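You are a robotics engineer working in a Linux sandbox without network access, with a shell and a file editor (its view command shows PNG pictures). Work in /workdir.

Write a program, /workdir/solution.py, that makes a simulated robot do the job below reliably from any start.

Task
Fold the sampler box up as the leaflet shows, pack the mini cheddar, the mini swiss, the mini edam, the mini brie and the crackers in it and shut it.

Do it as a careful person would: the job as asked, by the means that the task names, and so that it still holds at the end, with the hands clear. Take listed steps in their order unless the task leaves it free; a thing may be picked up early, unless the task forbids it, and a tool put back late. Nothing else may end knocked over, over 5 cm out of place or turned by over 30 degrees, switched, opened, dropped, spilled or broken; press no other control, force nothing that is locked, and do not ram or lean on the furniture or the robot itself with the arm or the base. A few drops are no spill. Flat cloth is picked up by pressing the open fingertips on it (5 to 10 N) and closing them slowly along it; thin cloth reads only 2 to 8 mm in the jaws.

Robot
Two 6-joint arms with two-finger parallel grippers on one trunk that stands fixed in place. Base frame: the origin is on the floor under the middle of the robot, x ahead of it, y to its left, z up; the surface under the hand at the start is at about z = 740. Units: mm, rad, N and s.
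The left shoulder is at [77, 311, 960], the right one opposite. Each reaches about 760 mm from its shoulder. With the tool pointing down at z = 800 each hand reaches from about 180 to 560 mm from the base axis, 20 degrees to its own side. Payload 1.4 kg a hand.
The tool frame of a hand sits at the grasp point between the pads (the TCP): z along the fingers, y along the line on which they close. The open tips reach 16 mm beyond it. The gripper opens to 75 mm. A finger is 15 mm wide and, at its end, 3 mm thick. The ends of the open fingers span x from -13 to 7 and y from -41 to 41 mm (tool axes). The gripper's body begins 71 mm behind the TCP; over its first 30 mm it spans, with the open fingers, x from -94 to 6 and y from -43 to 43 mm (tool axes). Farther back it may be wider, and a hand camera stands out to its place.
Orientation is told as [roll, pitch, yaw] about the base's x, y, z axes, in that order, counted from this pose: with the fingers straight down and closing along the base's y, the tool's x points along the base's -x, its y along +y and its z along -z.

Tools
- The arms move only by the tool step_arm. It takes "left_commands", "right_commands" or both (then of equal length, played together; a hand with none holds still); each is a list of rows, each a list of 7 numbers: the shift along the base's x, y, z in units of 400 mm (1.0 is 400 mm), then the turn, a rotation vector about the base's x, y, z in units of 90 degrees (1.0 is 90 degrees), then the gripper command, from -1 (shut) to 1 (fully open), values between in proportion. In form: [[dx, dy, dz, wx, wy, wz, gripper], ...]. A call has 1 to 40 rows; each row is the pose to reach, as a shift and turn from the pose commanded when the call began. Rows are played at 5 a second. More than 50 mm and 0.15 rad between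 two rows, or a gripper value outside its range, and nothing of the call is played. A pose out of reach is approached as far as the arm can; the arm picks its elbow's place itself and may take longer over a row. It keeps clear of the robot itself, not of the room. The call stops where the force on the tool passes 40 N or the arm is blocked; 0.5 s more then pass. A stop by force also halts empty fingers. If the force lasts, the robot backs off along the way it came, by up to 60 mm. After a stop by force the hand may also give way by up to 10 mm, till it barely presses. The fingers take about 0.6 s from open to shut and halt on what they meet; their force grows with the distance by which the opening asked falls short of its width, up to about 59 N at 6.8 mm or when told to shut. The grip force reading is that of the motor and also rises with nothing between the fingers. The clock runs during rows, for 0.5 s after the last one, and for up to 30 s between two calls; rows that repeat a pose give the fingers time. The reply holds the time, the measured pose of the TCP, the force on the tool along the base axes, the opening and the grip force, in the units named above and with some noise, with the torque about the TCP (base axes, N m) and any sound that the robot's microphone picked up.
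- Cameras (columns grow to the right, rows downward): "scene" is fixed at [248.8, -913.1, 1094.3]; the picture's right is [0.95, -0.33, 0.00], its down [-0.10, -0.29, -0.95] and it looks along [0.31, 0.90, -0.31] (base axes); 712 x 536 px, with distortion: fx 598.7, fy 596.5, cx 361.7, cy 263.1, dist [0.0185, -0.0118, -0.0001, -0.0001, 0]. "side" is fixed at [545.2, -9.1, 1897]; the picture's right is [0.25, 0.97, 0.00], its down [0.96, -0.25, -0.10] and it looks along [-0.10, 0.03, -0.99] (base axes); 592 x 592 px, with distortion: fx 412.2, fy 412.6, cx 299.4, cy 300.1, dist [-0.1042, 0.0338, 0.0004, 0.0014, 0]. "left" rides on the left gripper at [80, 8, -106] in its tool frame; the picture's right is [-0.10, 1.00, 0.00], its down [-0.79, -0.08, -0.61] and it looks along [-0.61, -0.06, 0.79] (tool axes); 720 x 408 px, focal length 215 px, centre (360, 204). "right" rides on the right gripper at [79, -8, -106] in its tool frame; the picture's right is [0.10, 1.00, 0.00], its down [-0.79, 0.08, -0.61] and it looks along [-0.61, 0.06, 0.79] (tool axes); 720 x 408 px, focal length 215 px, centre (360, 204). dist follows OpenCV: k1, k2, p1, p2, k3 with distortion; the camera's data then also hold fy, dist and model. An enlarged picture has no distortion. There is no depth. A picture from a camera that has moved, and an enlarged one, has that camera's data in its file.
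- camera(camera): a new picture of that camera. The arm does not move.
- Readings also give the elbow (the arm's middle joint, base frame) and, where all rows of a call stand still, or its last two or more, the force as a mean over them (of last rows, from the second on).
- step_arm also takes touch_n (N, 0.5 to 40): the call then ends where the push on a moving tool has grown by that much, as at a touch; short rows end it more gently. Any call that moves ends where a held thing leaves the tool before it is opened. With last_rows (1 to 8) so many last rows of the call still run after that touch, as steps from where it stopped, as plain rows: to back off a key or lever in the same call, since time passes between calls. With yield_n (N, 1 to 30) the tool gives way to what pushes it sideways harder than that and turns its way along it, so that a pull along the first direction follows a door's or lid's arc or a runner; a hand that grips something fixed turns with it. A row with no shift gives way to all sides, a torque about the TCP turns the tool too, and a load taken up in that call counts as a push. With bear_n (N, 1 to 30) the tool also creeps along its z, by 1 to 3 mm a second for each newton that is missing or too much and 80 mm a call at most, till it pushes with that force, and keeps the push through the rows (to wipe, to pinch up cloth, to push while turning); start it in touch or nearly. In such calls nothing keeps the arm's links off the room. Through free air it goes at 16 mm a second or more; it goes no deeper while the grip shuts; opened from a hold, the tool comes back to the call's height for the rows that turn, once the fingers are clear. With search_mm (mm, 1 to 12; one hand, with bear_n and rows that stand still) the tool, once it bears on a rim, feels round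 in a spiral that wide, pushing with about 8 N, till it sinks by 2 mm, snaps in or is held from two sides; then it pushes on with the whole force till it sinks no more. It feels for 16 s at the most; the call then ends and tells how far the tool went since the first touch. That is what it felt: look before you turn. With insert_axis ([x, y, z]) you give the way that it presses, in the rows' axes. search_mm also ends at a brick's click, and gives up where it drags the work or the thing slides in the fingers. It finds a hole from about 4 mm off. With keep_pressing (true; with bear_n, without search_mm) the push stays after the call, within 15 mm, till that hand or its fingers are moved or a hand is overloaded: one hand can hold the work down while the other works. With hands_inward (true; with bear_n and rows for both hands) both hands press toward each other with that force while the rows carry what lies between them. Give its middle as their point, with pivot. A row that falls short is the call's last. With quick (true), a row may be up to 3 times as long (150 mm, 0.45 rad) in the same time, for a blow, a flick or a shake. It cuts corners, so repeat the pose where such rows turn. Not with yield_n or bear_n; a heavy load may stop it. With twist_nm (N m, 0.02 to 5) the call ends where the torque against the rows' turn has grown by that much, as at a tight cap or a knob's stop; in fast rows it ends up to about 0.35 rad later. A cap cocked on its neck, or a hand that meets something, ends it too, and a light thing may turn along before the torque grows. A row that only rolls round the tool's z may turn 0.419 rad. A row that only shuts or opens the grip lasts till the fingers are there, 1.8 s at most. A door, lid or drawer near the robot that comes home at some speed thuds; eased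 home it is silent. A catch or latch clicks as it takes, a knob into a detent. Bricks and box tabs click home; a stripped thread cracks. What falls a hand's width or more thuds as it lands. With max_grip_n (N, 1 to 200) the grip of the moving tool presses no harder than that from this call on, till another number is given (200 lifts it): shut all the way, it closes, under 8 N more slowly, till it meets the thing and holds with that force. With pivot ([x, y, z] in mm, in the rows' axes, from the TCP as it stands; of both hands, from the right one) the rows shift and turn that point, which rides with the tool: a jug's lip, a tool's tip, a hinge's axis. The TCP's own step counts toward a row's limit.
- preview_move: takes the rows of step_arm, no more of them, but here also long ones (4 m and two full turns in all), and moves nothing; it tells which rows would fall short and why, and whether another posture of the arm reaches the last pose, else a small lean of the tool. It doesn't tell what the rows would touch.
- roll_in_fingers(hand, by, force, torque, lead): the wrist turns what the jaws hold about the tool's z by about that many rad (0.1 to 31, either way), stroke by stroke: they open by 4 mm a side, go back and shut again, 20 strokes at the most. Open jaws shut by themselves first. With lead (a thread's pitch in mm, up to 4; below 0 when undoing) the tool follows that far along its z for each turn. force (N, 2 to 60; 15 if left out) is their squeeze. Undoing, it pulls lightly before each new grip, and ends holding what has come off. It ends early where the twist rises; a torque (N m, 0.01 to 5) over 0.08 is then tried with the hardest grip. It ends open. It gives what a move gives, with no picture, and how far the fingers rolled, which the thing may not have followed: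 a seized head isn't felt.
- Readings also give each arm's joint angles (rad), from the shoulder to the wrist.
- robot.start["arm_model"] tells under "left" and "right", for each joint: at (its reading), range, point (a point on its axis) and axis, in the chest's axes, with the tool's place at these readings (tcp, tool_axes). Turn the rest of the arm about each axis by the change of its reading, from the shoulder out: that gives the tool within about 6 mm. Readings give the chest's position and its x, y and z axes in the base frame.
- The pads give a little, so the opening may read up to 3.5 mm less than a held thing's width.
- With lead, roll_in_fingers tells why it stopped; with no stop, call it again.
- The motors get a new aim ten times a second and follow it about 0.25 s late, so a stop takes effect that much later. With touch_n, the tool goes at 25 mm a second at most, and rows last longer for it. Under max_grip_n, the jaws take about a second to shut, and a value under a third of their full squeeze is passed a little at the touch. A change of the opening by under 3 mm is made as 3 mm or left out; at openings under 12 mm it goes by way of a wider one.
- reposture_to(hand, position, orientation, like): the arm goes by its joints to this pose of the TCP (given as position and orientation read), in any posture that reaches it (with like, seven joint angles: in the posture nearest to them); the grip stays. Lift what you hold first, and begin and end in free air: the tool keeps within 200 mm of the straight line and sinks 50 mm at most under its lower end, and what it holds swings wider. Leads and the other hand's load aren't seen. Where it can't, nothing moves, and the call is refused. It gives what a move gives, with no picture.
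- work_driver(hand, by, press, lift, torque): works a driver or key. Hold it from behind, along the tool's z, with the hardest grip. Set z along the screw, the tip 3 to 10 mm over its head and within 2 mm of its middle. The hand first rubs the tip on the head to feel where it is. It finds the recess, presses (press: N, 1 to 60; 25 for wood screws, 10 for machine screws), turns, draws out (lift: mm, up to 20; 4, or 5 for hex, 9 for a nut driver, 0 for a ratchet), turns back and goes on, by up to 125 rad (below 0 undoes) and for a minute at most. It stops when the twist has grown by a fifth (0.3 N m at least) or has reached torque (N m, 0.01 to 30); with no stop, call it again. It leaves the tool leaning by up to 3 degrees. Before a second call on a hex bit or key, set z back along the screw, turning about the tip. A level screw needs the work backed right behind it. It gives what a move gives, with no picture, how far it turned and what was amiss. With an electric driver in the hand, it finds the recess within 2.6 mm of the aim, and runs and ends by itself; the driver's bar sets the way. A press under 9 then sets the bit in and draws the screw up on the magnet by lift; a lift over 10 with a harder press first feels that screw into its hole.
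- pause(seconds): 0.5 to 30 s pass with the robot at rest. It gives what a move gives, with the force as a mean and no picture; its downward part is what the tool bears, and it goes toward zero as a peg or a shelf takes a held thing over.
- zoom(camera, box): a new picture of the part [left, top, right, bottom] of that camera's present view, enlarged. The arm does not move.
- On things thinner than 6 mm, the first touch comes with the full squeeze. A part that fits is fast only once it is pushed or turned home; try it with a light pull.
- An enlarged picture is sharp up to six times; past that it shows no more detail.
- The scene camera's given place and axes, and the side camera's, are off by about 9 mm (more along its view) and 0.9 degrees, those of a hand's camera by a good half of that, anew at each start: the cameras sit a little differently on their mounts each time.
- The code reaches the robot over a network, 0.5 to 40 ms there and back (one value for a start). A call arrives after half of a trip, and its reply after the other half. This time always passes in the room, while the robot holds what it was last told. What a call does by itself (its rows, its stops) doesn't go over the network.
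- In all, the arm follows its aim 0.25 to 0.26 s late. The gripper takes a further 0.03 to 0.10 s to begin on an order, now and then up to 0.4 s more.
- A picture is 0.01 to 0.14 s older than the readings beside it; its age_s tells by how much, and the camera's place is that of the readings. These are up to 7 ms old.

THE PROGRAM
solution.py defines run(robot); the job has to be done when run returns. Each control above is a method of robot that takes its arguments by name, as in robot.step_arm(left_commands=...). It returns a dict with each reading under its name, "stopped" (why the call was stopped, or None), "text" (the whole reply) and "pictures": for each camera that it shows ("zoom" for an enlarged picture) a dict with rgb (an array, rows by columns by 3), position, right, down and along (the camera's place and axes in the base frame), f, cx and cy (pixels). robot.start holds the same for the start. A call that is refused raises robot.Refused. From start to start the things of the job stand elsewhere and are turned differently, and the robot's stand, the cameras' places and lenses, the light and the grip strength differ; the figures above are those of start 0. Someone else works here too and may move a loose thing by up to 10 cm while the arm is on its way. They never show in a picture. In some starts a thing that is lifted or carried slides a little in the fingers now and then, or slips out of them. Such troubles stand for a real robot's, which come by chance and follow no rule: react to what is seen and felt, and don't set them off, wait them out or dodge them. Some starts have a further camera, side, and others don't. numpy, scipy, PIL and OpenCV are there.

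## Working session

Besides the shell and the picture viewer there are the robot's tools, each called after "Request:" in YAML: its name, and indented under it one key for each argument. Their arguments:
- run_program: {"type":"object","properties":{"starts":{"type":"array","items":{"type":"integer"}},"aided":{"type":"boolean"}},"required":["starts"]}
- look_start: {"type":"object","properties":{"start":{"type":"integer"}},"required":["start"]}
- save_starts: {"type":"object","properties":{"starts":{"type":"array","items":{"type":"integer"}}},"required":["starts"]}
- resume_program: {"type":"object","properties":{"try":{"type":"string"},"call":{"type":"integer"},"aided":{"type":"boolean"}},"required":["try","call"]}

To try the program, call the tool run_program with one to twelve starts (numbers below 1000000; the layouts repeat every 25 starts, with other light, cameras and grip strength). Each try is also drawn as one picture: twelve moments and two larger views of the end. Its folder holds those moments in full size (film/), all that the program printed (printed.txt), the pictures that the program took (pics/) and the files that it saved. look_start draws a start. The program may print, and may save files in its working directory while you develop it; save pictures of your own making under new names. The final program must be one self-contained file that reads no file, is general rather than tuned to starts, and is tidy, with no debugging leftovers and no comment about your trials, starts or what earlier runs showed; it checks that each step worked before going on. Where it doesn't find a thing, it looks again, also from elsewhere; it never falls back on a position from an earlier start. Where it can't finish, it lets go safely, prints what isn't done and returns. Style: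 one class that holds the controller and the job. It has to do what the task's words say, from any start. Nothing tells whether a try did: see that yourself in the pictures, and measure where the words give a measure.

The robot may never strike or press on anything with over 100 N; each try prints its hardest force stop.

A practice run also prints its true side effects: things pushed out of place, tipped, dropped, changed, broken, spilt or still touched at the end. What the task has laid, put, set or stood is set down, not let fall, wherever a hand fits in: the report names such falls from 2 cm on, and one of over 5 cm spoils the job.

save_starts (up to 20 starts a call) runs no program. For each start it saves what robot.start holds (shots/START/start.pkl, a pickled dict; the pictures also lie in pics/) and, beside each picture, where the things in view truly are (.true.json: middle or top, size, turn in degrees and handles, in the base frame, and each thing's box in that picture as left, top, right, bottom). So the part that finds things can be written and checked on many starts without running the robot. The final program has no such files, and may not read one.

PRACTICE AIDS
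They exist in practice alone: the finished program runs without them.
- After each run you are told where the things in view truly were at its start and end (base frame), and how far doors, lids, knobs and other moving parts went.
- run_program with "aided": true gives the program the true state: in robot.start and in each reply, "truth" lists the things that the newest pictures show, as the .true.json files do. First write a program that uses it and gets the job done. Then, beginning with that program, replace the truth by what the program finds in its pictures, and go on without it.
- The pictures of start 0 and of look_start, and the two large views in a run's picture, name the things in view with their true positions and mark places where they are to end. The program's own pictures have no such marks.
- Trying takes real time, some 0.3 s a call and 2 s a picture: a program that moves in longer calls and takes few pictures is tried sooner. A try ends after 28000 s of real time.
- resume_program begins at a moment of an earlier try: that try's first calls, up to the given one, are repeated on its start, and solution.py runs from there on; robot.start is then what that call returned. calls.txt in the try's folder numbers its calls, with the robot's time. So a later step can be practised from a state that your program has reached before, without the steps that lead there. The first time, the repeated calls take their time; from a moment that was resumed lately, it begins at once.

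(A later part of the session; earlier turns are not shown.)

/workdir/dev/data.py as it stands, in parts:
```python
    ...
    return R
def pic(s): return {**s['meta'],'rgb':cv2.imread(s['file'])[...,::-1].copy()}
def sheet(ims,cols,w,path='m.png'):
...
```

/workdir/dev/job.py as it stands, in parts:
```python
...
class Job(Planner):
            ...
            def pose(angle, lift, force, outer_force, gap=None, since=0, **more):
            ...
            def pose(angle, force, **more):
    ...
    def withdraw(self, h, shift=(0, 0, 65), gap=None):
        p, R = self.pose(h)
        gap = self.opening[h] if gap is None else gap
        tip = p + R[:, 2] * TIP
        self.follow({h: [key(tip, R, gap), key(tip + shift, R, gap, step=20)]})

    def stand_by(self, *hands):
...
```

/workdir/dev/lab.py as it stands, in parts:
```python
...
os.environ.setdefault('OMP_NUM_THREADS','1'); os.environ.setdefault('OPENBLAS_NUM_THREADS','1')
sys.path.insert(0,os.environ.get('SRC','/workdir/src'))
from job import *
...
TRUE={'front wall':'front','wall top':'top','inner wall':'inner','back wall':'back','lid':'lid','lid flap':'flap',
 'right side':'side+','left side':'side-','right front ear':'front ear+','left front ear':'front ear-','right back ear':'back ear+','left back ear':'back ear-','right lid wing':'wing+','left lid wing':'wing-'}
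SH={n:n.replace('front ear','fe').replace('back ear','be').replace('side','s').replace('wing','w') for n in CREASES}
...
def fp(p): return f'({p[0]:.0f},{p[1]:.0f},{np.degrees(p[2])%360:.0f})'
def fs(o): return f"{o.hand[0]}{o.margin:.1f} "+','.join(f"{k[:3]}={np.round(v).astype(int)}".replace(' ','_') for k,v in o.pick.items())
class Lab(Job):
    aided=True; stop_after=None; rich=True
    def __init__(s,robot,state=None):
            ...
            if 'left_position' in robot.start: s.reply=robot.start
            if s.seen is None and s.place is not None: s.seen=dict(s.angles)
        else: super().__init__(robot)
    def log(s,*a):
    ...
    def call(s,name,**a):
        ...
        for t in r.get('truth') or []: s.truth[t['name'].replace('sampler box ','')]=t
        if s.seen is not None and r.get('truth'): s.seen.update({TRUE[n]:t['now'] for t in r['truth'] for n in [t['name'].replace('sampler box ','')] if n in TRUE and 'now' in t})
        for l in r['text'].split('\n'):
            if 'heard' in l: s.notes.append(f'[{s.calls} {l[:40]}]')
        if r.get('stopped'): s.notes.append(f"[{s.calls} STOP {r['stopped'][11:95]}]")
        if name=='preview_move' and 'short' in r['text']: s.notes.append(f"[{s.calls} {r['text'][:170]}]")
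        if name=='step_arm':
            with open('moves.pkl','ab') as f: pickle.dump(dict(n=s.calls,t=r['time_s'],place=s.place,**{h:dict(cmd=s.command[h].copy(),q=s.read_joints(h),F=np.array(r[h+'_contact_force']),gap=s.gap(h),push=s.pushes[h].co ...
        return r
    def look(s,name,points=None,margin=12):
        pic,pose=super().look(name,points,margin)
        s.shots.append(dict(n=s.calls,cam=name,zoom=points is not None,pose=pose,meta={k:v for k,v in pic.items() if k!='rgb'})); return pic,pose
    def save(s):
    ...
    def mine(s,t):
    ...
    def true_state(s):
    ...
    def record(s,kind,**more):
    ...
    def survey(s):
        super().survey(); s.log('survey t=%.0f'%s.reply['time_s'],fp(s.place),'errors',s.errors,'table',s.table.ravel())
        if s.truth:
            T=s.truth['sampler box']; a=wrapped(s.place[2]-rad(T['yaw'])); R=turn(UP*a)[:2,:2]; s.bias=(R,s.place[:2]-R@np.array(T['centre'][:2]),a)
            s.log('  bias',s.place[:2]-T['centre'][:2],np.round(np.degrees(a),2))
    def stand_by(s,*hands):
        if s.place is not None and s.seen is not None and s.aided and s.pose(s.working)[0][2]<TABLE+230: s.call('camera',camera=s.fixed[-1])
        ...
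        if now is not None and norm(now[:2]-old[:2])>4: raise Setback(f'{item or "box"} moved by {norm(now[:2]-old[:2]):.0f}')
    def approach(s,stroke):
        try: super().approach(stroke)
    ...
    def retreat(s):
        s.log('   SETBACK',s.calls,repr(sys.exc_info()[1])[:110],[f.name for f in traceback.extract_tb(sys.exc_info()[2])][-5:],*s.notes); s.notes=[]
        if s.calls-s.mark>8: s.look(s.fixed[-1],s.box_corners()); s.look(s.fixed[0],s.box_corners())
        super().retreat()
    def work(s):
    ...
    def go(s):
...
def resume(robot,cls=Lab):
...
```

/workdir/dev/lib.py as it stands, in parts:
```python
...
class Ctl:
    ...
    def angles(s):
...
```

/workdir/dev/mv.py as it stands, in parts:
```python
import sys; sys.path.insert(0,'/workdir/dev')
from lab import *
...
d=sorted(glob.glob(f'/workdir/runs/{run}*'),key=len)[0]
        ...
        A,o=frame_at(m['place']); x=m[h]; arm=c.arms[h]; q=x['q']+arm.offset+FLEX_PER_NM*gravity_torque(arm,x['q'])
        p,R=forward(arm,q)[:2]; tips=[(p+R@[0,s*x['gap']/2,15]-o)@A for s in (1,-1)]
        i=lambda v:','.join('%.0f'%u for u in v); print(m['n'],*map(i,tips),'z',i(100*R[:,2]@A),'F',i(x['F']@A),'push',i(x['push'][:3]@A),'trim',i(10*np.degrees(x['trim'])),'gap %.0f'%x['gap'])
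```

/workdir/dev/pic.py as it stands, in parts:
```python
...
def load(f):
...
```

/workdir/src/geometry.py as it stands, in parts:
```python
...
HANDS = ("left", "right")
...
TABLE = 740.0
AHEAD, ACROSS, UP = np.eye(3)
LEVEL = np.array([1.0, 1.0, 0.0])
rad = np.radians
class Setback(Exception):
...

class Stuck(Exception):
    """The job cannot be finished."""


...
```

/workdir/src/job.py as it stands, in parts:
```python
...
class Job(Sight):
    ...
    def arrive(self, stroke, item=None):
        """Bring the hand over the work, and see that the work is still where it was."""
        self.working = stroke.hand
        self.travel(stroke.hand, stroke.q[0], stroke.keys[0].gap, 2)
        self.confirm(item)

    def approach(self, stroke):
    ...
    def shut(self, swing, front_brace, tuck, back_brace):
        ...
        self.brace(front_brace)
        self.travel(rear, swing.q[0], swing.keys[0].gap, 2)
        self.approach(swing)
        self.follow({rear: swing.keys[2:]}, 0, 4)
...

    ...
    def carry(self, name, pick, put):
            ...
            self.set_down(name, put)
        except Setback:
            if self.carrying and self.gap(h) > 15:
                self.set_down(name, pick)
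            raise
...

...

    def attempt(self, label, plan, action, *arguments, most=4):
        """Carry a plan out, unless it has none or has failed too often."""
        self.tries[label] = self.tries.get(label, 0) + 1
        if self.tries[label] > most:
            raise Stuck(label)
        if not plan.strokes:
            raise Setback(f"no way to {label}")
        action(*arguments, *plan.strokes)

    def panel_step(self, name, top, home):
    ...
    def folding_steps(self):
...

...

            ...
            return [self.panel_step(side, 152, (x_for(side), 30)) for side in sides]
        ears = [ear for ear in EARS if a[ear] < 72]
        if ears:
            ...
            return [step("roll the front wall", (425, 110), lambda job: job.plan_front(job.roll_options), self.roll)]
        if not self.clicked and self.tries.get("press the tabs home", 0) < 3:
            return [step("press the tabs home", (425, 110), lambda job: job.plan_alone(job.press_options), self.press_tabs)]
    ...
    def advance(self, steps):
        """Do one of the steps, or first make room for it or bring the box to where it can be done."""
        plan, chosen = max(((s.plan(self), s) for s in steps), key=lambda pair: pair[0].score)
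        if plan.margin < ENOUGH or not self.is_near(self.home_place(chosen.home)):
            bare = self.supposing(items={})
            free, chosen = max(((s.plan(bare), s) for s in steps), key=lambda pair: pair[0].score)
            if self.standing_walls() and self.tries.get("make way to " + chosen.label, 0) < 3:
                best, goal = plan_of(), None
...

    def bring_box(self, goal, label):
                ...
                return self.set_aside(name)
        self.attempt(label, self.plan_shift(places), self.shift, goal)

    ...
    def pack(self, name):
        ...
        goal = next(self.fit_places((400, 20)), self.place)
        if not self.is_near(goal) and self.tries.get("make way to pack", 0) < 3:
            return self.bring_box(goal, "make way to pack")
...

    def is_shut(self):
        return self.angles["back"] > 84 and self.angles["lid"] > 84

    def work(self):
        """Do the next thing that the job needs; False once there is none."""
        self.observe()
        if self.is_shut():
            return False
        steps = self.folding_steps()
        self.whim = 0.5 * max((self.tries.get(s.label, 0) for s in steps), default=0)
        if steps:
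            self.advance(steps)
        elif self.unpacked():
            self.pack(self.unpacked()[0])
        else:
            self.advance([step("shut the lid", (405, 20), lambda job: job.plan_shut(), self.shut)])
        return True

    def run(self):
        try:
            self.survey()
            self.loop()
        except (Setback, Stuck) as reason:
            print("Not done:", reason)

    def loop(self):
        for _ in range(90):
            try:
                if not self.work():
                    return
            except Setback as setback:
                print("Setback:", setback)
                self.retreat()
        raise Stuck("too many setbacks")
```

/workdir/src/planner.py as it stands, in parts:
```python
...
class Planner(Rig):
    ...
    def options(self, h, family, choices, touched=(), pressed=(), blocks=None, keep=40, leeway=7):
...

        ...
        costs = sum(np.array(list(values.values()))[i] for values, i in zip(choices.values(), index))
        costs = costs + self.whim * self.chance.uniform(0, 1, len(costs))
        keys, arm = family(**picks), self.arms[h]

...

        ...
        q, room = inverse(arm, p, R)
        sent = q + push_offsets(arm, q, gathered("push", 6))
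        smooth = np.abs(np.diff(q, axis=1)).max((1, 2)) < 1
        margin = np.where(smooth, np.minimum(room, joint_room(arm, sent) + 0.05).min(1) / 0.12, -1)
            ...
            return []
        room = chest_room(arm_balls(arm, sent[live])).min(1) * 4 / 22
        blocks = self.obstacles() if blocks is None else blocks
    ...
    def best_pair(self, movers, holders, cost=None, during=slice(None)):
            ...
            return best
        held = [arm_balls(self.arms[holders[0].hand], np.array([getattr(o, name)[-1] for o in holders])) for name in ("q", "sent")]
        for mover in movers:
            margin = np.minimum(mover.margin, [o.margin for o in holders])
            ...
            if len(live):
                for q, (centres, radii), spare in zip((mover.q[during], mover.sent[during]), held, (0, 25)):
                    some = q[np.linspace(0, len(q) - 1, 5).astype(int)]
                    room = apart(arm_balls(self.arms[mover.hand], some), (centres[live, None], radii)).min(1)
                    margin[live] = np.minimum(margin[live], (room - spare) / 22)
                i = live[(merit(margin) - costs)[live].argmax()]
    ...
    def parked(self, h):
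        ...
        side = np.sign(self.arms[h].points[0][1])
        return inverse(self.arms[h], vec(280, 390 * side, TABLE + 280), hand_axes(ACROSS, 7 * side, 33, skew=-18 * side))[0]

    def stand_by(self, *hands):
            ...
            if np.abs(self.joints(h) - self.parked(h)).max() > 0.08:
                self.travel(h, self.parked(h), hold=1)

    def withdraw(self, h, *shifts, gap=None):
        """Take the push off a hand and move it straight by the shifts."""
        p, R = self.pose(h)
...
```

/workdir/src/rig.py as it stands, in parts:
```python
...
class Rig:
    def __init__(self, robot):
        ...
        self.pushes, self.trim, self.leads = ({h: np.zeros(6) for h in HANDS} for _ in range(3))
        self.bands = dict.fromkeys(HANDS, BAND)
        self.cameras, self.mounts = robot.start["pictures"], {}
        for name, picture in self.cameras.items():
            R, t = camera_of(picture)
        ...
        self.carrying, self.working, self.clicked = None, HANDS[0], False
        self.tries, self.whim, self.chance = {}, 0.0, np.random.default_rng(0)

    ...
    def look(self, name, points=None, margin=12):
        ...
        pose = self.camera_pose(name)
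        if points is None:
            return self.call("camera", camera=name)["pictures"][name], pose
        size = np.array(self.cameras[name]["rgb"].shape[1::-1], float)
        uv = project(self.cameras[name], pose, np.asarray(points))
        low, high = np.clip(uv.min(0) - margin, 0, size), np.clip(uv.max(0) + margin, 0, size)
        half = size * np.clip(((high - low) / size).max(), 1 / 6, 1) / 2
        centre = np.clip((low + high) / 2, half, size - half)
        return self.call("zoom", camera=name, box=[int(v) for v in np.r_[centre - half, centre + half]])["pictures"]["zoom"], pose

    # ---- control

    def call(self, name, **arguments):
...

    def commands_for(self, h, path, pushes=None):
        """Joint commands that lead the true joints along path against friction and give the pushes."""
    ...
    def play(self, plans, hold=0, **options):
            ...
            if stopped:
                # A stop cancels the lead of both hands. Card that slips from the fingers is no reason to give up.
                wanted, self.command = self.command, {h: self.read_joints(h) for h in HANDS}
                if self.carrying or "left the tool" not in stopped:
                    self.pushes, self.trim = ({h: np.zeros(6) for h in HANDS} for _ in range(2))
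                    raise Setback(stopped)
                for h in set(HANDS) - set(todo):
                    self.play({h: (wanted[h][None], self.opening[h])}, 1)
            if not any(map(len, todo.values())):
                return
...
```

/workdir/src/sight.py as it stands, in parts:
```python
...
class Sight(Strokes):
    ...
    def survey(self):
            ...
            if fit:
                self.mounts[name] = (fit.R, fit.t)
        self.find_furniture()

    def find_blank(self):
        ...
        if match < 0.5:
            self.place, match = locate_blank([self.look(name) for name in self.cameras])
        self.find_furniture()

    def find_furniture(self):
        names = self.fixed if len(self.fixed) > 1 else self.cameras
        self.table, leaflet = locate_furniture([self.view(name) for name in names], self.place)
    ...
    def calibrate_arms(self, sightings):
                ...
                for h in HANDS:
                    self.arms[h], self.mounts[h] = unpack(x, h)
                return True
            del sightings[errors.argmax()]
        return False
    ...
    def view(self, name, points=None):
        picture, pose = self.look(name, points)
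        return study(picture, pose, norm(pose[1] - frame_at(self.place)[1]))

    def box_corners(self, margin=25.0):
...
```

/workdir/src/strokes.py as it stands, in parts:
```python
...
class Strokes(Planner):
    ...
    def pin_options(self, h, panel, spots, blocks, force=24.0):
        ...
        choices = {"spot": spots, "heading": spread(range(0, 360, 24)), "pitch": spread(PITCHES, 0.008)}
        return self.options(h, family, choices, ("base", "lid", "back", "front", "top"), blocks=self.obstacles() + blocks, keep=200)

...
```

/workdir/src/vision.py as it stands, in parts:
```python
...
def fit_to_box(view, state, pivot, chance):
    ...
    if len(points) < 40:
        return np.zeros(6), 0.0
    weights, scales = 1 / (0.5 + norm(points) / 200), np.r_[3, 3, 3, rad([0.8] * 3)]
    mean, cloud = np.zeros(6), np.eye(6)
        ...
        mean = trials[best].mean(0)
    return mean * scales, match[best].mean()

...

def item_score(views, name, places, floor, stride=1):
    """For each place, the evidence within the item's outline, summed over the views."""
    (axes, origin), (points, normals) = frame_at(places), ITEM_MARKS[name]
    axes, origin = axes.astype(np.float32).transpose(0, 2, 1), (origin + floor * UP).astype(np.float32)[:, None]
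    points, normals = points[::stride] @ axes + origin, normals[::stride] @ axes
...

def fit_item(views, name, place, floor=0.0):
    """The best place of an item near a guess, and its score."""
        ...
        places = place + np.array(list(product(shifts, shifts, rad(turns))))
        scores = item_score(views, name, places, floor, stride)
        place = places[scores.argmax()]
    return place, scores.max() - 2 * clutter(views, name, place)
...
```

```bash
cd /workdir; python - <<'E'
def edit(p,*pairs):
    p='/workdir/'+p; s=open(p).read()
    for a,b in pairs:
        assert s.count(a)==1,(p,a,s.count(a)); s=s.replace(a,b)
    open(p,'w').write(s)
open('/workdir/dev/ed.py','w').write('''def edit(p,*pairs):
    p='/workdir/'+p; s=open(p).read()
    for a,b in pairs:
        assert s.count(a)==1,(p,a,s.count(a)); s=s.replace(a,b)
    open(p,'w').write(s)
''')
edit('src/geometry.py',('''class Stuck(Exception):''','''class Moved(Setback):
    """The work is not where it was last seen."""


class Stuck(Exception):'''))
edit('src/vision.py',
("def item_score(views, name, places, floor, stride=1):","def item_score(views, name, places, stride=1):"),
("(origin + floor * UP).astype(np.float32)[:, None]","origin.astype(np.float32)[:, None]"),
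("def fit_item(views, name, place, floor=0.0):","def fit_item(views, name, place):"),
("item_score(views, name, places, floor, stride)\n","item_score(views, name, places, stride)\n"))
edit('src/rig.py',
("        self.bands = dict.fromkeys(HANDS, BAND)\n","        self.bands, self.adrift = dict.fromkeys(HANDS, BAND), set()\n        self.stands = {h: self.arms[h].stand for h in HANDS}\n"),
("        self.cameras, self.mounts = robot.start[\"pictures\"], {}\n","        self.cameras, self.mounts, self.gains = robot.start[\"pictures\"], {}, {}\n"),
("        self.tries, self.whim, self.chance = {}, 0.0, np.random.default_rng(0)","        self.tried, self.shunned, self.chance = {}, [], np.random.default_rng(0)"),
('''        if points is None:
            return self.call("camera", camera=name)["pictures"][name], pose
        size = np.array(self.cameras[name]["rgb"].shape[1::-1], float)
        uv = project(self.cameras[name], pose, np.asarray(points))
        low, high = np.clip(uv.min(0) - margin, 0, size), np.clip(uv.max(0) + margin, 0, size)
        half = size * np.clip(((high - low) / size).max(), 1 / 6, 1) / 2
        centre = np.clip((low + high) / 2, half, size - half)
        return self.call("zoom", camera=name, box=[int(v) for v in np.r_[centre - half, centre + half]])["pictures"]["zoom"], pose
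''','''        if points is None:
            picture = self.call("camera", camera=name)["pictures"][name]
        else:
            size = np.array(self.cameras[name]["rgb"].shape[1::-1], float)
            uv = project(self.cameras[name], pose, np.asarray(points))
            low, high = np.clip(uv.min(0) - margin, 0, size), np.clip(uv.max(0) + margin, 0, size)
            half = size * np.clip(((high - low) / size).max(), 1 / 6, 1) / 2
            centre = np.clip((low + high) / 2, half, size - half)
            picture = self.call("zoom", camera=name, box=[int(v) for v in np.r_[centre - half, centre + half]])["pictures"]["zoom"]
        return {**picture, "rgb": (picture["rgb"] * self.gains.get(name, 1.0)).astype(np.float32)}, pose
'''),
('''    def commands_for(self, h, path, pushes=None):''','''    def anchor(self, h):
        """After a stop the robot's commanded pose is known only roughly; this sets it afresh."""
        p, R = forward(self.nominal[h], self.command[h])[:2]
        self.call("reposture_to", hand=h, position=p.tolist(), orientation=Rotation.from_matrix(R @ DOWN).as_euler("xyz").tolist(),
                  like=np.insert(self.command[h], 2, 0).tolist())
        self.adrift.discard(h)

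    def commands_for(self, h, path, pushes=None):'''),
('''                # A stop cancels the lead of both hands. Card that slips from the fingers is no reason to give up.
                wanted, self.command = self.command, {h: self.read_joints(h) for h in HANDS}
                if self.carrying or "left the tool" not in stopped:
                    self.pushes, self.trim = ({h: np.zeros(6) for h in HANDS} for _ in range(2))
                    raise Setback(stopped)
                for h in set(HANDS) - set(todo):
                    self.play({h: (wanted[h][None], self.opening[h])}, 1)
''','''                # A stop cancels the lead of both hands. Card that slips from the fingers, or holds them up, is no reason to give up.
                wanted, self.command, self.adrift = self.command, {h: self.read_joints(h) for h in HANDS}, set(HANDS)
                blocked = "blocked" in stopped and played == len(p) - 1 and any(self.pushes[h].any() for h in todo)
                if self.carrying or not (blocked or "left the tool" in stopped):
                    self.pushes, self.trim = ({h: np.zeros(6) for h in HANDS} for _ in range(2))
                    raise Setback(stopped)
                for h in set(HANDS) - set(todo):
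                    if self.pushes[h].any():
                        self.play({h: (wanted[h][None], self.opening[h])}, 1)
                for h in todo if blocked else ():
                    todo[h], self.pushes[h] = todo[h][1:], np.zeros(6)
'''))
edit('src/planner.py',
('''        costs = costs + self.whim * self.chance.uniform(0, 1, len(costs))
''','''        for old in self.shunned:
            if old.hand == h and old.pick.keys() == picks.keys():
                costs = costs + 1.5 * np.mean([(values == old.pick[name]).all(1) for name, values in picks.items()], 0) ** 2
'''),
('''        sent = q + push_offsets(arm, q, gathered("push", 6))
''','''        leads = push_offsets(arm, q, gathered("push", 6))
        sent, costs = q + leads - arm.offset, costs + 2 * np.abs(leads).max((1, 2))
'''),
("room = chest_room(arm_balls(arm, sent[live])).min(1) * 4 / 22","room = chest_room(arm_balls(self.nominal[h], sent[live])).min(1) * 4 / 22"),
('''        held = [arm_balls(self.arms[holders[0].hand], np.array([getattr(o, name)[-1] for o in holders])) for name in ("q", "sent")]
''','''        models = {"q": self.arms, "sent": self.nominal}
        held = {name: arm_balls(arms[holders[0].hand], np.array([getattr(o, name)[-1] for o in holders])) for name, arms in models.items()}
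'''),
('''                for q, (centres, radii), spare in zip((mover.q[during], mover.sent[during]), held, (0, 25)):
                    some = q[np.linspace(0, len(q) - 1, 5).astype(int)]
                    room = apart(arm_balls(self.arms[mover.hand], some), (centres[live, None], radii)).min(1)
''','''                for name, spare in (("q", 0), ("sent", 25)):
                    q, (centres, radii) = getattr(mover, name)[during], held[name]
                    some = q[np.linspace(0, len(q) - 1, 5).astype(int)]
                    room = apart(arm_balls(models[name][mover.hand], some), (centres[live, None], radii)).min(1)
'''),
('''        gap = self.opening[h] if gap is None else gap
        path =''','''        gap, self.arms[h].stand = self.opening[h] if gap is None else gap, self.stands[h]
        path ='''),
('''                self.travel(h, self.parked(h), hold=1)
''','''                self.travel(h, self.parked(h), hold=1)
            if h in self.adrift and not hands:
                self.anchor(h)
'''),
("        return inverse(self.arms[h], vec(280,","        return inverse(self.nominal[h], vec(280,"))
edit('src/strokes.py',
('''        return self.options(h, family, choices, ("base", "lid", "back", "front", "top"), blocks=self.obstacles() + blocks, keep=200)''',
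'''        flat = [name for name, (axes, _) in self.frames().items() if name in ("base", "lid", "back", "front", "top") and axes[2, 2] > 0.99]
        return self.options(h, family, choices, flat, blocks=self.obstacles() + blocks, keep=200)'''))
edit('src/sight.py',
('''            if fit:
                self.mounts[name] = (fit.R, fit.t)
''','''            if fit:
                self.mounts[name] = (fit.R, fit.t)
'''),
('''            self.place, match = locate_blank([self.look(name) for name in self.cameras])
        self.find_furniture()
''','''            self.place, match = locate_blank([self.look(name) for name in self.cameras])
        for name in self.cameras:
            self.gains[name] = self.gains.get(name, 1.0) * colour_gains(*self.look(name), self.place)
        self.find_furniture()
'''),
('''                    self.arms[h], self.mounts[h] = unpack(x, h)
''','''                    self.arms[h], self.mounts[h] = unpack(x, h)
                    self.stands[h] = self.arms[h].stand
'''),
('''        return study(picture, pose, norm(pose[1] - frame_at(self.place)[1]))
''','''        return changed(study(picture, pose, norm(pose[1] - frame_at(self.place)[1])), loose=name in HANDS)

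    def view_of_goods(self, name, weight=1.0):
        view, balls = self.view(name), [arm_balls(self.arms[h], self.joints(h)) for h in HANDS]
        hidden = hidden_by(view, [np.concatenate(part) for part in zip(*balls)], self.furniture)
        return changed(view, goods=item_evidence(view, self.frames(), hidden), weight=weight)
'''))
open('/workdir/src/sight.py','a').write('''
    def is_shut(self):
        return self.angles["back"] > 84 and self.angles["lid"] > 84

    def observe(self):
        """Stand by and see where the box and the goods are, and how far each crease is folded."""
        self.stand_by()
        self.find_box()
        if not self.is_shut():
            self.find_goods()

    def find_box(self):
        for _ in range(3):
            guess, views = self.place, [self.view(name, self.box_corners()) for name in self.cameras]
            self.place, self.angles = meaning(track_box(views, state_of(guess, self.angles)))
            if norm(self.place - guess) < 20:
                break
        if self.latched():
            self.angles.update(dict.fromkeys(EARS[:2], 90.0))

    def outlooks(self):
        """More and more views of the table: first from where the cameras are, then from a hand that goes looking."""
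        yield [self.view_of_goods(name) for name in self.fixed]
        yield [self.view_of_goods(h, 0.4) for h in HANDS]
        for h, bearing in product(HANDS, (-25, 50)):
            foot = self.arms[h].points[0]
            heading = bearing * np.sign(foot[1])
            point = foot * LEVEL + 370 * turn(UP * rad(heading))[:, 0] + (TABLE + 215) * UP
            self.travel(h, inverse(self.arms[h], point, hand_axes(ACROSS, pitch=20, skew=heading))[0], 75.0, 1)
            yield [self.view_of_goods(name, 0.7) for name in (h, *self.fixed)]

    def find_goods(self):
        """An item that is hidden stays where it was last seen."""
        views = []
        for more in self.outlooks():
            views += more
            found = locate_items(views, self.items, self.table)
            if all(score > 0.8 for _, score in found.values()):
                break
        self.items = {name: place for name, (place, score) in found.items() if score > 0.5 or name in self.items and score > 0}
        self.stand_by()

    def confirm(self, h, tip, item=None):
        """See with a hand's own camera that its work is in place, and correct the arm's model by the little that it seems off."""
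        if item:
            old = self.items[item]
            place, score = fit_item([self.view_of_goods(h)], item, old)
            turns, pivot = len(ITEMS[item].turns), frame_at(old)[1]
            shift, spin = (place - old) * LEVEL, UP * wrapped(turns * (place[2] - old[2])) / turns
            if score < 0.3 or norm(shift) > 14 or norm(spin) > rad(12):
                raise Moved(f"the {item} has moved")
        else:
            pivot, (shift, spin, match) = tip, fit_to_box(self.view(h), state_of(self.place, self.angles), tip, self.chance)
            if match < 0.15 or norm(shift) > 10:
                raise Moved("the box has moved")
        back, (R, t) = turn(-spin), self.arms[h].stand
        self.arms[h].stand = (back @ R, back @ (t - shift - pivot) + pivot)
''')
edit('src/vision.py',("        return np.zeros(6), 0.0\n","        return np.zeros(3), np.zeros(3), 1.0\n"),("    return mean * scales, match[best].mean()","    return *np.split(mean * scales, 2), match[best].mean()"))
edit('src/job.py',
('''        self.confirm(item)
''','''        self.confirm(stroke.hand, stroke.keys[2].tip, item)
'''),
('''            self.working = stroke.hand
            self.travel(stroke.hand, stroke.q[0], stroke.keys[0].gap, 2)
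        self.approach(stroke)
''','''            self.arrive(stroke)
        self.approach(stroke)
'''),
('''        self.travel(rear, swing.q[0], swing.keys[0].gap, 2)
''','''        self.arrive(swing)
'''),
('''        except Setback:
            if self.carrying and self.gap(h) > 15:
''','''        except Setback as setback:
            if self.carrying and "left the tool" not in str(setback):
'''),
('''        self.tries[label] = self.tries.get(label, 0) + 1
        if self.tries[label] > most:
            raise Stuck(label)
        if not plan.strokes:
            raise Setback(f"no way to {label}")
        action(*arguments, *plan.strokes)
''','''        if self.tries(label) >= most:
            raise Stuck(label)
        self.tried.setdefault(label, []).append(plan.strokes)
        if not plan.strokes:
            raise Setback(f"no way to {label}")
        try:
            action(*arguments, *plan.strokes)
        except Moved:
            self.tried[label].pop()
            raise

    def tries(self, label):
        return len(self.tried.get(label, ()))

    def afresh(self, label):
        """The present knowledge, to plan other strokes with than those that were tried for a step."""
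        return self.supposing(shunned=[stroke for strokes in self.tried.get(label, ()) for stroke in strokes])
'''),
("*arguments, most=4):","*arguments, most=6):"),
('self.tries.get("press the tabs home", 0) < 3','self.tries("press the tabs home") < 3'),
('''        plan, chosen = max(((s.plan(self), s) for s in steps), key=lambda pair: pair[0].score)
''','''        steps = [changed(s, plan=lambda job, s=s: s.plan(job.afresh(s.label))) for s in steps]
        plan, chosen = max(((s.plan(self), s) for s in steps), key=lambda pair: pair[0].score)
'''),
('self.tries.get("make way to " + chosen.label, 0) < 3','self.tries("make way to " + chosen.label) < 3'),
('self.tries.get("make way to pack", 0) < 3','self.tries("make way to pack") < 3'),
('''    def is_shut(self):
        return self.angles["back"] > 84 and self.angles["lid"] > 84

''',''),
('''        self.whim = 0.5 * max((self.tries.get(s.label, 0) for s in steps), default=0)
''',''),
('''        elif self.unpacked():''','''        elif len(self.items) < len(ITEMS):
            self.attempt("find all the goods", plan_of(), None, most=2)
        elif self.unpacked():'''),
("ears = [ear for ear in EARS if a[ear] < 72]","ears = [ear for ear in EARS if a[ear] < (72 if \"front\" in ear else 80)]"),
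('''        self.attempt(label, self.plan_shift(places), self.shift, goal)''','''        self.attempt(label, self.afresh(label).plan_shift(places), self.shift, goal)'''),
)
E
python - <<'E'
import sys; sys.path.insert(0,'/workdir/dev')
from ed import edit
s=open('/workdir/dev/lab.py').read()
a=s.index("    def stand_by(s,*hands):"); b=s.index("    def approach(s,stroke):")
s=s[:a]+'''    def find_box(s):
        s.shots=[]; s.truth={}; guess=(s.place,dict(s.angles)); super().find_box()
        s.record('observe',guess=guess); moved=s.place-guess[0]; moved[2]=np.degrees(wrapped(moved[2]))
        news={n:v for n,v in s.angles.items() if abs(v-s.told.get(n,0))>4}; s.told.update(news); wrong=[]
        if s.truth:
            box,a,_=s.true_state(); mine={**s.angles,'inner':s.angles['inner']+s.angles['top']}
            if 'inner' in a: a['inner']=a['inner']+a['top'] if 'top' in a else mine['inner']
            wrong=[f'TRUE {SH[n]}={v:.0f}' for n,v in a.items() if n!='top' and abs(v-mine[n])>6]
            if box is not None and norm(box[:2]-s.place[:2])>3: wrong.append('TRUE '+fp(box))
        s.log('   ->',*([fp(s.place),'off',moved] if np.abs(moved).max()>2.5 else []),*[f'{SH[n]}={v:.0f}' for n,v in news.items()],*wrong,*s.notes); s.notes=[]
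    def find_goods(s):
        s.shots=[]; s.truth={}; old=dict(s.items); super().find_goods(); out=[]
        s.record('goods',old=old)
        if len(s.shots)>2: out.append(f'{len(s.shots)} views')
        out+=[f'{n} lost' for n in ITEMS if n not in s.items]+[f'{n} off {norm(p[:2]-old[n][:2]):.0f}' for n,p in s.items.items() if n in old and norm(p[:2]-old[n][:2])>7]
        if s.truth:
            for n,p in s.true_state()[2].items():
                k=len(ITEMS[n].turns); e=s.items.get(n,p)-p; e[2]=np.degrees(wrapped(k*e[2])/k)
                if norm(e[:2])>6 or abs(e[2])>9: out.append(f'WRONG {n} {e}')
            out+=[f"{n} tilt {t['tilt']}" for n,t in s.truth.items() if t.get('tilt',0)>2.5 and n not in TRUE]
        if out: s.log('     goods:',*out)
    def confirm(s,h,tip,item=None):
        s.shots=[]; s.truth={}; p0,R0=s.pose(h); q=s.joints(h)
        try: super().confirm(h,tip,item)
        finally:
            p,R=s.pose(h); d=p+R@R0.T@(tip-p0)-tip; s.record('confirm',item=item,h=h,tip=tip,q=q,stand=s.stands[h],d=d,spin=turn_of(R@R0.T))
            if norm(d)>3.5: s.notes.append(f'[fix {h[0]} {d.round()}]'.replace('.',''))
'''+s[b:]
s=s.replace("        if s.calls-s.mark>8: s.look(s.fixed[-1],s.box_corners()); s.look(s.fixed[0],s.box_corners())\n","""        p,R=s.pose(s.working); pts=p+110*np.vstack([np.eye(3),-np.eye(3)])*[1,1,.6]
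        if not isinstance(sys.exc_info()[1],Moved) and p[2]<TABLE+200: cv2.imwrite(f'sb{s.calls}.jpg',np.vstack([np.hstack([cv2.resize(s.look(n,None if n in HANDS else pts)[0]['rgb'],(600,400)) for n in row]) for row in (s.fixed,HANDS)]).clip(0,255).astype(np.uint8)[...,::-1])
""")
s=s.replace("        if s.seen is not None and r.get('truth'): s.seen.update({TRUE[n]:t['now'] for t in r['truth'] for n in [t['name'].replace('sampler box ','')] if n in TRUE and 'now' in t})\n","")
s=s.replace("            if s.seen is None and s.place is not None: s.seen=dict(s.angles)\n","")
s=s.replace("""s.notes.append(f"[{s.calls} STOP {r['stopped'][11:95]}]")""","""s.notes.append(f"[{s.calls} STOP {brief(r['stopped'])}]")""")
s=s.replace("repr(sys.exc_info()[1])[:110],[f.name for f in traceback.extract_tb(sys.exc_info()[2])][-5:]","brief(str(sys.exc_info()[1])),'/'.join(f.name for f in traceback.extract_tb(sys.exc_info()[2]) if f.name not in('loop','work','advance','attempt'))")
s=s.replace("class Lab(Job):","def brief(t): return re.sub(r'stopped in |the |hand is |force on the tool passed its limit at | hand|arm was |[;(] ?(the readings|the comm|hand on).*','',t)[:60]\nclass Lab(Job):")
s=s.replace("meta={k:v for k,v in pic.items() if k!='rgb'}))","gains=s.gains.get(name,1.),meta={k:v for k,v in pic.items() if k!='rgb'}))")
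s=s.replace("F=np.array(r[h+'_contact_force']),","F=np.array(r[h+'_contact_force']),T=np.array(r[h+'_torque']),pose=s.pose(h),grip=r[h+'_finger_force'],")
s=s.replace("""s.log('survey t=%.0f'%s.reply['time_s'],fp(s.place),'errors',s.errors,'table',s.table.ravel())""","""s.log('survey t=%.0f'%s.reply['time_s'],fp(s.place),'errors',len(s.errors),s.errors.max().round(1),'table',s.table[0,0])""")
s=s.replace("            s.log('  bias',s.place[:2]-T['centre'][:2],np.round(np.degrees(a),2))\n","")
open('/workdir/dev/lab.py','w').write(s)
edit('dev/data.py',("def pic(s): return {**s['meta'],'rgb':cv2.imread(s['file'])[...,::-1].copy()}","def pic(s): return {**s['meta'],'rgb':(cv2.imread(s['file'])[...,::-1]*s.get('gains',1.)).clip(0,255).astype(np.uint8)}"))
edit('dev/mv.py',("p,R=forward(arm,q)[:2];","p,R=x['pose'] if 'pose' in x else forward(arm,q)[:2];"))
E
cat > solution.py <<'E'
import sys; sys.path.insert(0,'/workdir/dev')
from lab import *
def run(robot):
    c=resume(robot); c.stop_after=lambda s: s.reply['time_s']>380 or min(s.angles[n] for n in SIDES)>70
    c.go()
E
cd dev; python - <<'E'
from lab import *
class Rb: pass
r=Rb(); r.start=pickle.load(open('/workdir/shots/0/start.pkl','rb')); c=Job(r)
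for h in HANDS:
  for b in (-25,50):
    foot=c.arms[h].points[0]; hd=b*np.sign(foot[1]); p=foot*LEVEL+370*turn(UP*rad(hd))[:,0]+(TABLE+215)*UP; R=hand_axes(ACROSS,pitch=20,skew=hd)
    q,room=inverse(c.arms[h],p,R); print(h,p,np.degrees(q),room,R@c.mounts[h][0][:,2],p+R@c.mounts[h][1])
  p,R=forward(c.arms[h],c.parked(h))[:2]; print('park',R@c.mounts[h][0][:,2],p+R@c.mounts[h][1])
E
```

```text
left [395.1 143.6 955. ] [25.  12.7 96.1 51.3 90.   0. ] 0.640905500208971 [ 0.7 -0.4 -0.5] [ 297.1  197.9 1027.4]
left [297.6 583.4 955. ] [-50.   12.7  96.1  51.3  90.    0. ] 0.640905500208971 [ 0.6  0.6 -0.5] [ 219.8  502.8 1027.4]
park [ 0.9 -0.4 -0.3] [ 165.   441.3 1064.2]
right [ 395.1 -143.6  955. ] [25.  12.7 96.1 51.3 90.   0. ] 0.6411446814155048 [ 0.7  0.4 -0.5] [ 297.1 -197.9 1028.2]
right [ 297.6 -583.4  955. ] [-50.   12.7  96.1  51.3  90.    0. ] 0.6411446814155048 [ 0.6 -0.6 -0.5] [ 219.8 -502.8 1028.2]
park [ 0.9  0.4 -0.3] [ 164.9 -441.4 1064.9]
```

```bash
cd /workdir; cat solution.py; cd dev; python -c "import lab"; grep -n "whim\|self.tries\[" ../src/*.py
```

```text
import sys; sys.path.insert(0,'/workdir/dev')
from lab import *
def run(robot):
    c=resume(robot); c.stop_after=lambda s: s.reply['time_s']>380 or min(s.angles[n] for n in SIDES)>70
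    c.go()
```

Request:
run_program:
  starts: [0,1,16,17]
  aided: true

```text
start 0: the program ran to its end; ended at 347 s after 421 calls; force stops 0; side effects: none; picture: runs/092_start0/film.png
truly, at the start (base frame, mm): sampler box middle [439.0, -1.0, 741.0], turned 148.0 degrees; mini cheddar middle [345.0, 285.0, 751.0], turned -123.0 degrees; sampler box inside top [438.0, -2.0, 743.0], turned 148.0 degrees; mini swiss middle [327.0, -412.0, 751.0], turned -27.0 degrees; mini edam middle [714.0, 122.0, 751.0], turned -161.0 degrees; mini brie middle [580.0, 319.0, 751.0], turned -156.0 degrees; crackers middle [579.0, -403.0, 751.0], turned -84.0 degrees; sampler box back wall middle [372.0, -110.0, 741.0], turned to -0.0 degrees (shut 90.0, open 0.0); sampler box lid middle [308.0, -215.0, 741.0], turned to 0.0 degrees (shut 90.0, open 0.0); sampler box right lid wing middle [210.0, -159.0, 741.0], turned to 0.0 degrees (shut 90.0, open 0.0); sampler box right back ear middle [268.0, -45.0, 741.0], turned to 0.0 degrees (shut 90.0, open 0.0); sampler box left lid wing middle [402.0, -277.0, 741.0], turned to 0.0 degrees (shut 90.0, open 0.0); sampler box lid flap middle [246.0, -316.0, 741.0], turned to 0.0 degrees (shut 90.0, open 0.0); sampler box left back ear middle [477.0, -174.0, 741.0], turned to 0.0 degrees (shut 90.0, open 0.0); sampler box right side middle [334.0, 64.0, 741.0], turned to 0.0 degrees (shut 90.0, open 0.0); sampler box left side middle [544.0, -65.0, 741.0], turned to 0.0 degrees (shut 90.0, open 0.0)
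truly, at the end (base frame, mm): sampler box middle [381.0, 25.0, 742.0], turned -179.0 degrees; mini cheddar middle [395.0, 411.0, 751.0], turned 108.0 degrees; sampler box inside top [381.0, 23.0, 743.0], turned -179.0 degrees; mini swiss middle [376.0, -454.0, 751.0], turned -115.0 degrees; mini edam middle [714.0, 122.0, 751.0], turned -161.0 degrees; mini brie middle [580.0, 319.0, 751.0], turned -156.0 degrees; crackers middle [579.0, -403.0, 751.0], turned -84.0 degrees; sampler box lid flap middle [389.0, -345.0, 742.0], turned to 0.0 degrees (shut 90.0, open 0.0); sampler box right lid wing middle [274.0, -232.0, 742.0], turned to 0.0 degrees (shut 90.0, open 0.0); sampler box inner wall middle [377.0, 212.0, 742.0], turned to -0.0 degrees (shut 90.0, open 0.0); sampler box right front ear middle [263.0, 144.0, 767.0], turned to -36.4 degrees (shut 90.0, open 0.0); sampler box lid middle [387.0, -226.0, 741.0], turned to 0.0 degrees (shut 90.0, open 0.0); sampler box wall top middle [377.0, 183.0, 742.0], turned to 0.0 degrees (shut 90.0, open 0.0); sampler box front wall middle [378.0, 153.0, 742.0], turned to 0.1 degrees (shut 90.0, open 0.0); sampler box right back ear middle [269.0, -99.0, 767.0], turned to -36.6 degrees (shut 90.0, open 0.0); sampler box left lid wing middle [500.0, -227.0, 742.0], turned to 0.0 degrees (shut 90.0, open 0.0)
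truly, parts that move: sampler box back wall turns from 90 (shut) to 0 (open) degrees: -0 at the start, -0.6 to 0.1 on the way, -0 at the end; sampler box lid turns from 90 (shut) to 0 (open) degrees: 0 at the start, 0 to 0.2 on the way, 0 at the end; sampler box right lid wing turns from 90 (shut) to 0 (open) degrees: 0 at the start, 0 to 0 on the way, 0 at the end; sampler box right back ear turns from 90 (shut) to 0 (open) degrees: 0 at the start, -73.2 to 0 on the way, -36.6 at the end; sampler box left lid wing turns from 90 (shut) to 0 (open) degrees: 0 at the start, 0 to 0 on the way, 0 at the end; sampler box lid flap turns from 90 (shut) to 0 (open) degrees: 0 at the start, 0 to 0 on the way, 0 at the end; sampler box left back ear turns from 90 (shut) to 0 (open) degrees: 0 at the start, -75 to 0 on the way, -37.5 at the end; sampler box right side turns from 90 (shut) to 0 (open) degrees: 0 at the start, 0 to 159.5 on the way, 87.6 at the end

start 1: the program ran to its end; ended at 388 s after 439 calls; force stops 0; side effects: none; picture: runs/092_start1/film.png
truly, at the start (base frame, mm): sampler box middle [494.0, 104.0, 741.0], turned 171.0 degrees; mini cheddar middle [467.0, 421.0, 751.0], turned -42.0 degrees; sampler box inside top [494.0, 102.0, 743.0], turned 171.0 degrees; mini swiss middle [376.0, -403.0, 751.0], turned -103.0 degrees; mini edam middle [569.0, 448.0, 751.0], turned -120.0 degrees; mini brie middle [684.0, 353.0, 751.0], turned -113.0 degrees; crackers middle [493.0, -392.0, 751.0], turned 117.0 degrees; sampler box right side middle [372.0, 123.0, 741.0], turned to 0.0 degrees (shut 90.0, open 0.0); sampler box right front ear middle [392.0, 249.0, 741.0], turned to -0.0 degrees (shut 90.0, open 0.0); sampler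 box lid flap middle [436.0, -261.0, 741.0], turned to 0.0 degrees (shut 90.0, open 0.0); sampler box right back ear middle [352.0, -3.0, 741.0], turned to 0.0 degrees (shut 90.0, open 0.0); sampler box front wall middle [514.0, 231.0, 741.0], turned to -0.0 degrees (shut 90.0, open 0.0); sampler box wall top middle [518.0, 260.0, 741.0], turned to -0.0 degrees (shut 90.0, open 0.0); sampler box inner wall middle [523.0, 289.0, 741.0], turned to 0.0 degrees (shut 90.0, open 0.0); sampler box back wall middle [474.0, -23.0, 741.0], turned to -0.0 degrees (shut 90.0, open 0.0); sampler box lid middle [455.0, -144.0, 741.0], turned to 0.0 degrees (shut 90.0, open 0.0)
truly, at the end (base frame, mm): sampler box middle [416.0, 27.0, 742.0], turned -170.0 degrees; mini cheddar middle [467.0, 421.0, 751.0], turned -42.0 degrees; sampler box inside top [416.0, 25.0, 743.0], turned -170.0 degrees; mini swiss middle [381.0, -499.0, 751.0], turned -124.0 degrees; mini edam middle [569.0, 448.0, 751.0], turned -120.0 degrees; mini brie middle [684.0, 353.0, 751.0], turned -113.0 degrees; crackers middle [485.0, -438.0, 751.0], turned -108.0 degrees; sampler box right lid wing middle [349.0, -244.0, 742.0], turned to 0.0 degrees (shut 90.0, open 0.0); sampler box inner wall middle [384.0, 212.0, 742.0], turned to -0.0 degrees (shut 90.0, open 0.0); sampler box lid flap middle [480.0, -337.0, 742.0], turned to 0.0 degrees (shut 90.0, open 0.0); sampler box wall top middle [389.0, 183.0, 742.0], turned to -0.0 degrees (shut 90.0, open 0.0); sampler box right front ear middle [287.0, 132.0, 767.0], turned to -20.4 degrees (shut 90.0, open 0.0); sampler box front wall middle [394.0, 153.0, 742.0], turned to 0.0 degrees (shut 90.0, open 0.0); sampler box lid middle [459.0, -221.0, 742.0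], turned to -0.0 degrees (shut 90.0, open 0.0); sampler box right back ear middle [330.0, -116.0, 767.0], turned to -20.3 degrees (shut 90.0, open 0.0); sampler box left front ear middle [514.0, 174.0, 749.0], turned to 0.0 degrees (shut 90.0, open 0.0)
truly, parts that move: sampler box right side turns from 90 (shut) to 0 (open) degrees: 0 at the start, 0 to 151.5 on the way, 84.4 at the end; sampler box right front ear turns from 90 (shut) to 0 (open) degrees: -0 at the start, -45.3 to -0 on the way, -20.4 at the end; sampler box lid flap turns from 90 (shut) to 0 (open) degrees: 0 at the start, 0 to 0 on the way, 0 at the end; sampler box right back ear turns from 90 (shut) to 0 (open) degrees: 0 at the start, -45.2 to 0 on the way, -20.3 at the end; sampler box front wall turns from 90 (shut) to 0 (open) degrees: -0 at the start, -0 to 0.1 on the way, 0 at the end; sampler box wall top turns from 90 (shut) to 0 (open) degrees: -0 at the start, -0 to -0 on the way, -0 at the end; sampler box inner wall turns from 90 (shut) to 0 (open) degrees: 0 at the start, 0 to 0 on the way, -0 at the end; sampler box back wall turns from 90 (shut) to 0 (open) degrees: -0 at the start, -0 to 0.2 on the way, 0 at the end

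start 16: the program ran to its end; ended at 366 s after 434 calls; force stops 0; side effects: none; picture: runs/092_start16/film.png
truly, at the start (base frame, mm): sampler box middle [472.0, 34.0, 741.0], turned 167.0 degrees; mini cheddar middle [367.0, 348.0, 751.0], turned 68.0 degrees; sampler box inside top [471.0, 33.0, 743.0], turned 167.0 degrees; mini swiss middle [590.0, -463.0, 751.0], turned -112.0 degrees; mini edam middle [758.0, 274.0, 751.0], turned 6.0 degrees; mini brie middle [585.0, 476.0, 751.0], turned -6.0 degrees; crackers middle [715.0, -24.0, 751.0], turned 75.0 degrees; sampler box right back ear middle [323.0, -61.0, 741.0], turned to 0.0 degrees (shut 90.0, open 0.0); sampler box right front ear middle [382.0, 187.0, 741.0], turned to -0.0 degrees (shut 90.0, open 0.0); sampler box right side middle [352.0, 63.0, 741.0], turned to 0.0 degrees (shut 90.0, open 0.0); sampler box right lid wing middle [303.0, -188.0, 741.0], turned to 0.0 degrees (shut 90.0, open 0.0); sampler box back wall middle [442.0, -91.0, 741.0], turned to -0.0 degrees (shut 90.0, open 0.0); sampler box front wall middle [501.0, 159.0, 741.0], turned to -0.0 degrees (shut 90.0, open 0.0); sampler box wall top middle [508.0, 188.0, 741.0], turned to -0.0 degrees (shut 90.0, open 0.0); sampler box inner wall middle [515.0, 217.0, 741.0], turned to 0.0 degrees (shut 90.0, open 0.0); sampler box lid middle [414.0, -210.0, 741.0], turned to 0.0 degrees (shut 90.0, open 0.0)
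truly, at the end (base frame, mm): sampler box middle [394.0, 33.0, 742.0], turned -179.0 degrees; mini cheddar middle [367.0, 348.0, 751.0], turned 68.0 degrees; sampler box inside top [394.0, 31.0, 743.0], turned -179.0 degrees; mini swiss middle [590.0, -463.0, 751.0], turned -112.0 degrees; mini edam middle [758.0, 274.0, 751.0], turned 6.0 degrees; mini brie middle [585.0, 476.0, 751.0], turned -6.0 degrees; crackers middle [715.0, -24.0, 751.0], turned 75.0 degrees; sampler box lid flap middle [399.0, -337.0, 741.0], turned to 0.0 degrees (shut 90.0, open 0.0); sampler box right lid wing middle [284.0, -224.0, 742.0], turned to 0.0 degrees (shut 90.0, open 0.0); sampler box inner wall middle [392.0, 220.0, 742.0], turned to -0.0 degrees (shut 90.0, open 0.0); sampler box right front ear middle [277.0, 153.0, 767.0], turned to -37.7 degrees (shut 90.0, open 0.0); sampler box lid middle [397.0, -219.0, 742.0], turned to -0.0 degrees (shut 90.0, open 0.0); sampler box wall top middle [392.0, 191.0, 742.0], turned to -0.0 degrees (shut 90.0, open 0.0); sampler box front wall middle [392.0, 161.0, 742.0], turned to 0.0 degrees (shut 90.0, open 0.0); sampler box right back ear middle [280.0, -90.0, 767.0], turned to -37.9 degrees (shut 90.0, open 0.0); sampler box left lid wing middle [510.0, -221.0, 742.0], turned to 0.1 degrees (shut 90.0, open 0.0)
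truly, parts that move: sampler box right back ear turns from 90 (shut) to 0 (open) degrees: 0 at the start, -77.1 to 0 on the way, -37.9 at the end; sampler box right front ear turns from 90 (shut) to 0 (open) degrees: -0 at the start, -77.1 to -0 on the way, -37.7 at the end; sampler box right side turns from 90 (shut) to 0 (open) degrees: 0 at the start, 0 to 160.9 on the way, 87.3 at the end; sampler box right lid wing turns from 90 (shut) to 0 (open) degrees: 0 at the start, 0 to 0 on the way, 0 at the end; sampler box back wall turns from 90 (shut) to 0 (open) degrees: -0 at the start, -0 to 0.1 on the way, 0 at the end; sampler box front wall turns from 90 (shut) to 0 (open) degrees: -0 at the start, -0 to 0.1 on the way, 0 at the end; sampler box wall top turns from 90 (shut) to 0 (open) degrees: -0 at the start, -0 to -0 on the way, -0 at the end; sampler box inner wall turns from 90 (shut) to 0 (open) degrees: 0 at the start, 0 to 0 on the way, -0 at the end

start 17: the program ran to its end; ended at 371 s after 482 calls; force stops 1, the hardest at 40 N; side effects: none; picture: runs/092_start17/film.png
truly, at the start (base frame, mm): sampler box middle [493.0, -59.0, 741.0], turned 2.0 degrees; mini cheddar middle [388.0, 489.0, 751.0], turned -136.0 degrees; sampler box inside top [493.0, -57.0, 743.0], turned 2.0 degrees; mini swiss middle [461.0, -412.0, 751.0], turned 115.0 degrees; mini edam middle [411.0, 383.0, 751.0], turned 10.0 degrees; mini brie middle [535.0, 397.0, 751.0], turned 25.0 degrees; crackers middle [626.0, -411.0, 751.0], turned 2.0 degrees; sampler box left lid wing middle [372.0, 192.0, 741.0], turned to 0.0 degrees (shut 90.0, open 0.0); sampler box left back ear middle [366.0, 65.0, 741.0], turned to 0.0 degrees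 (shut 90.0, open 0.0); sampler box lid middle [485.0, 192.0, 741.0], turned to 0.0 degrees (shut 90.0, open 0.0); sampler box back wall middle [489.0, 69.0, 741.0], turned to -0.0 degrees (shut 90.0, open 0.0); sampler box lid flap middle [482.0, 310.0, 741.0], turned to 0.0 degrees (shut 90.0, open 0.0); sampler box left side middle [370.0, -63.0, 741.0], turned to 0.0 degrees (shut 90.0, open 0.0); sampler box right lid wing middle [598.0, 199.0, 741.0], turned to 0.0 degrees (shut 90.0, open 0.0); sampler box right back ear middle [612.0, 72.0, 741.0], turned to 0.0 degrees (shut 90.0, open 0.0); sampler box inner wall middle [499.0, -247.0, 741.0], turned to 0.0 degrees (shut 90.0, open 0.0)
truly, at the end (base frame, mm): sampler box middle [396.0, -31.0, 742.0], turned -1.0 degrees; mini cheddar middle [388.0, 489.0, 751.0], turned -136.0 degrees; sampler box inside top [396.0, -30.0, 743.0], turned -1.0 degrees; mini swiss middle [461.0, -412.0, 751.0], turned 115.0 degrees; mini edam middle [468.0, 452.0, 751.0], turned -40.0 degrees; mini brie middle [538.0, 394.0, 751.0], turned 30.0 degrees; crackers middle [626.0, -411.0, 751.0], turned 2.0 degrees; sampler box lid flap middle [403.0, 338.0, 742.0], turned to 0.0 degrees (shut 90.0, open 0.0); sampler box left lid wing middle [288.0, 226.0, 742.0], turned to 0.0 degrees (shut 90.0, open 0.0); sampler box lid middle [401.0, 220.0, 741.0], turned to 0.0 degrees (shut 90.0, open 0.0); sampler box left front ear middle [279.0, -152.0, 766.0], turned to -31.9 degrees (shut 90.0, open 0.0); sampler box inner wall middle [392.0, -219.0, 742.0], turned to -0.0 degrees (shut 90.0, open 0.0); sampler box wall top middle [393.0, -189.0, 742.0], turned to -0.0 degrees (shut 90.0, open 0.0); sampler box front wall middle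 [393.0, -160.0, 742.0], turned to 0.1 degrees (shut 90.0, open 0.0); sampler box left back ear middle [283.0, 94.0, 766.0], turned to -32.0 degrees (shut 90.0, open 0.0); sampler box right lid wing middle [514.0, 221.0, 742.0], turned to 0.1 degrees (shut 90.0, open 0.0)
truly, parts that move: sampler box left lid wing turns from 90 (shut) to 0 (open) degrees: 0 at the start, 0 to 0 on the way, 0 at the end; sampler box left back ear turns from 90 (shut) to 0 (open) degrees: 0 at the start, -66.3 to 0 on the way, -32 at the end; sampler box lid turns from 90 (shut) to 0 (open) degrees: 0 at the start, 0 to 0 on the way, 0 at the end; sampler box back wall turns from 90 (shut) to 0 (open) degrees: -0 at the start, -0 to -0 on the way, -0 at the end; sampler box lid flap turns from 90 (shut) to 0 (open) degrees: 0 at the start, 0 to 0 on the way, 0 at the end; sampler box left side turns from 90 (shut) to 0 (open) degrees: 0 at the start, 0 to 157.9 on the way, 83.9 at the end; sampler box right lid wing turns from 90 (shut) to 0 (open) degrees: 0 at the start, 0 to 0.1 on the way, 0.1 at the end; sampler box right back ear turns from 90 (shut) to 0 (open) degrees: 0 at the start, -62.3 to 0.1 on the way, -29.1 at the end
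Setback: stopped in row 4 (left hand): the held thing left the tool; the commanded pose is now the measured one
Setback: stopped in row 8 (left hand): the held thing left the tool; the commanded pose is now the measured one
Setback: stopped in row 10 (right hand): the force on the tool passed its limit at 40 N (the readings are from after the stop); the commanded pose is now the measured one
```

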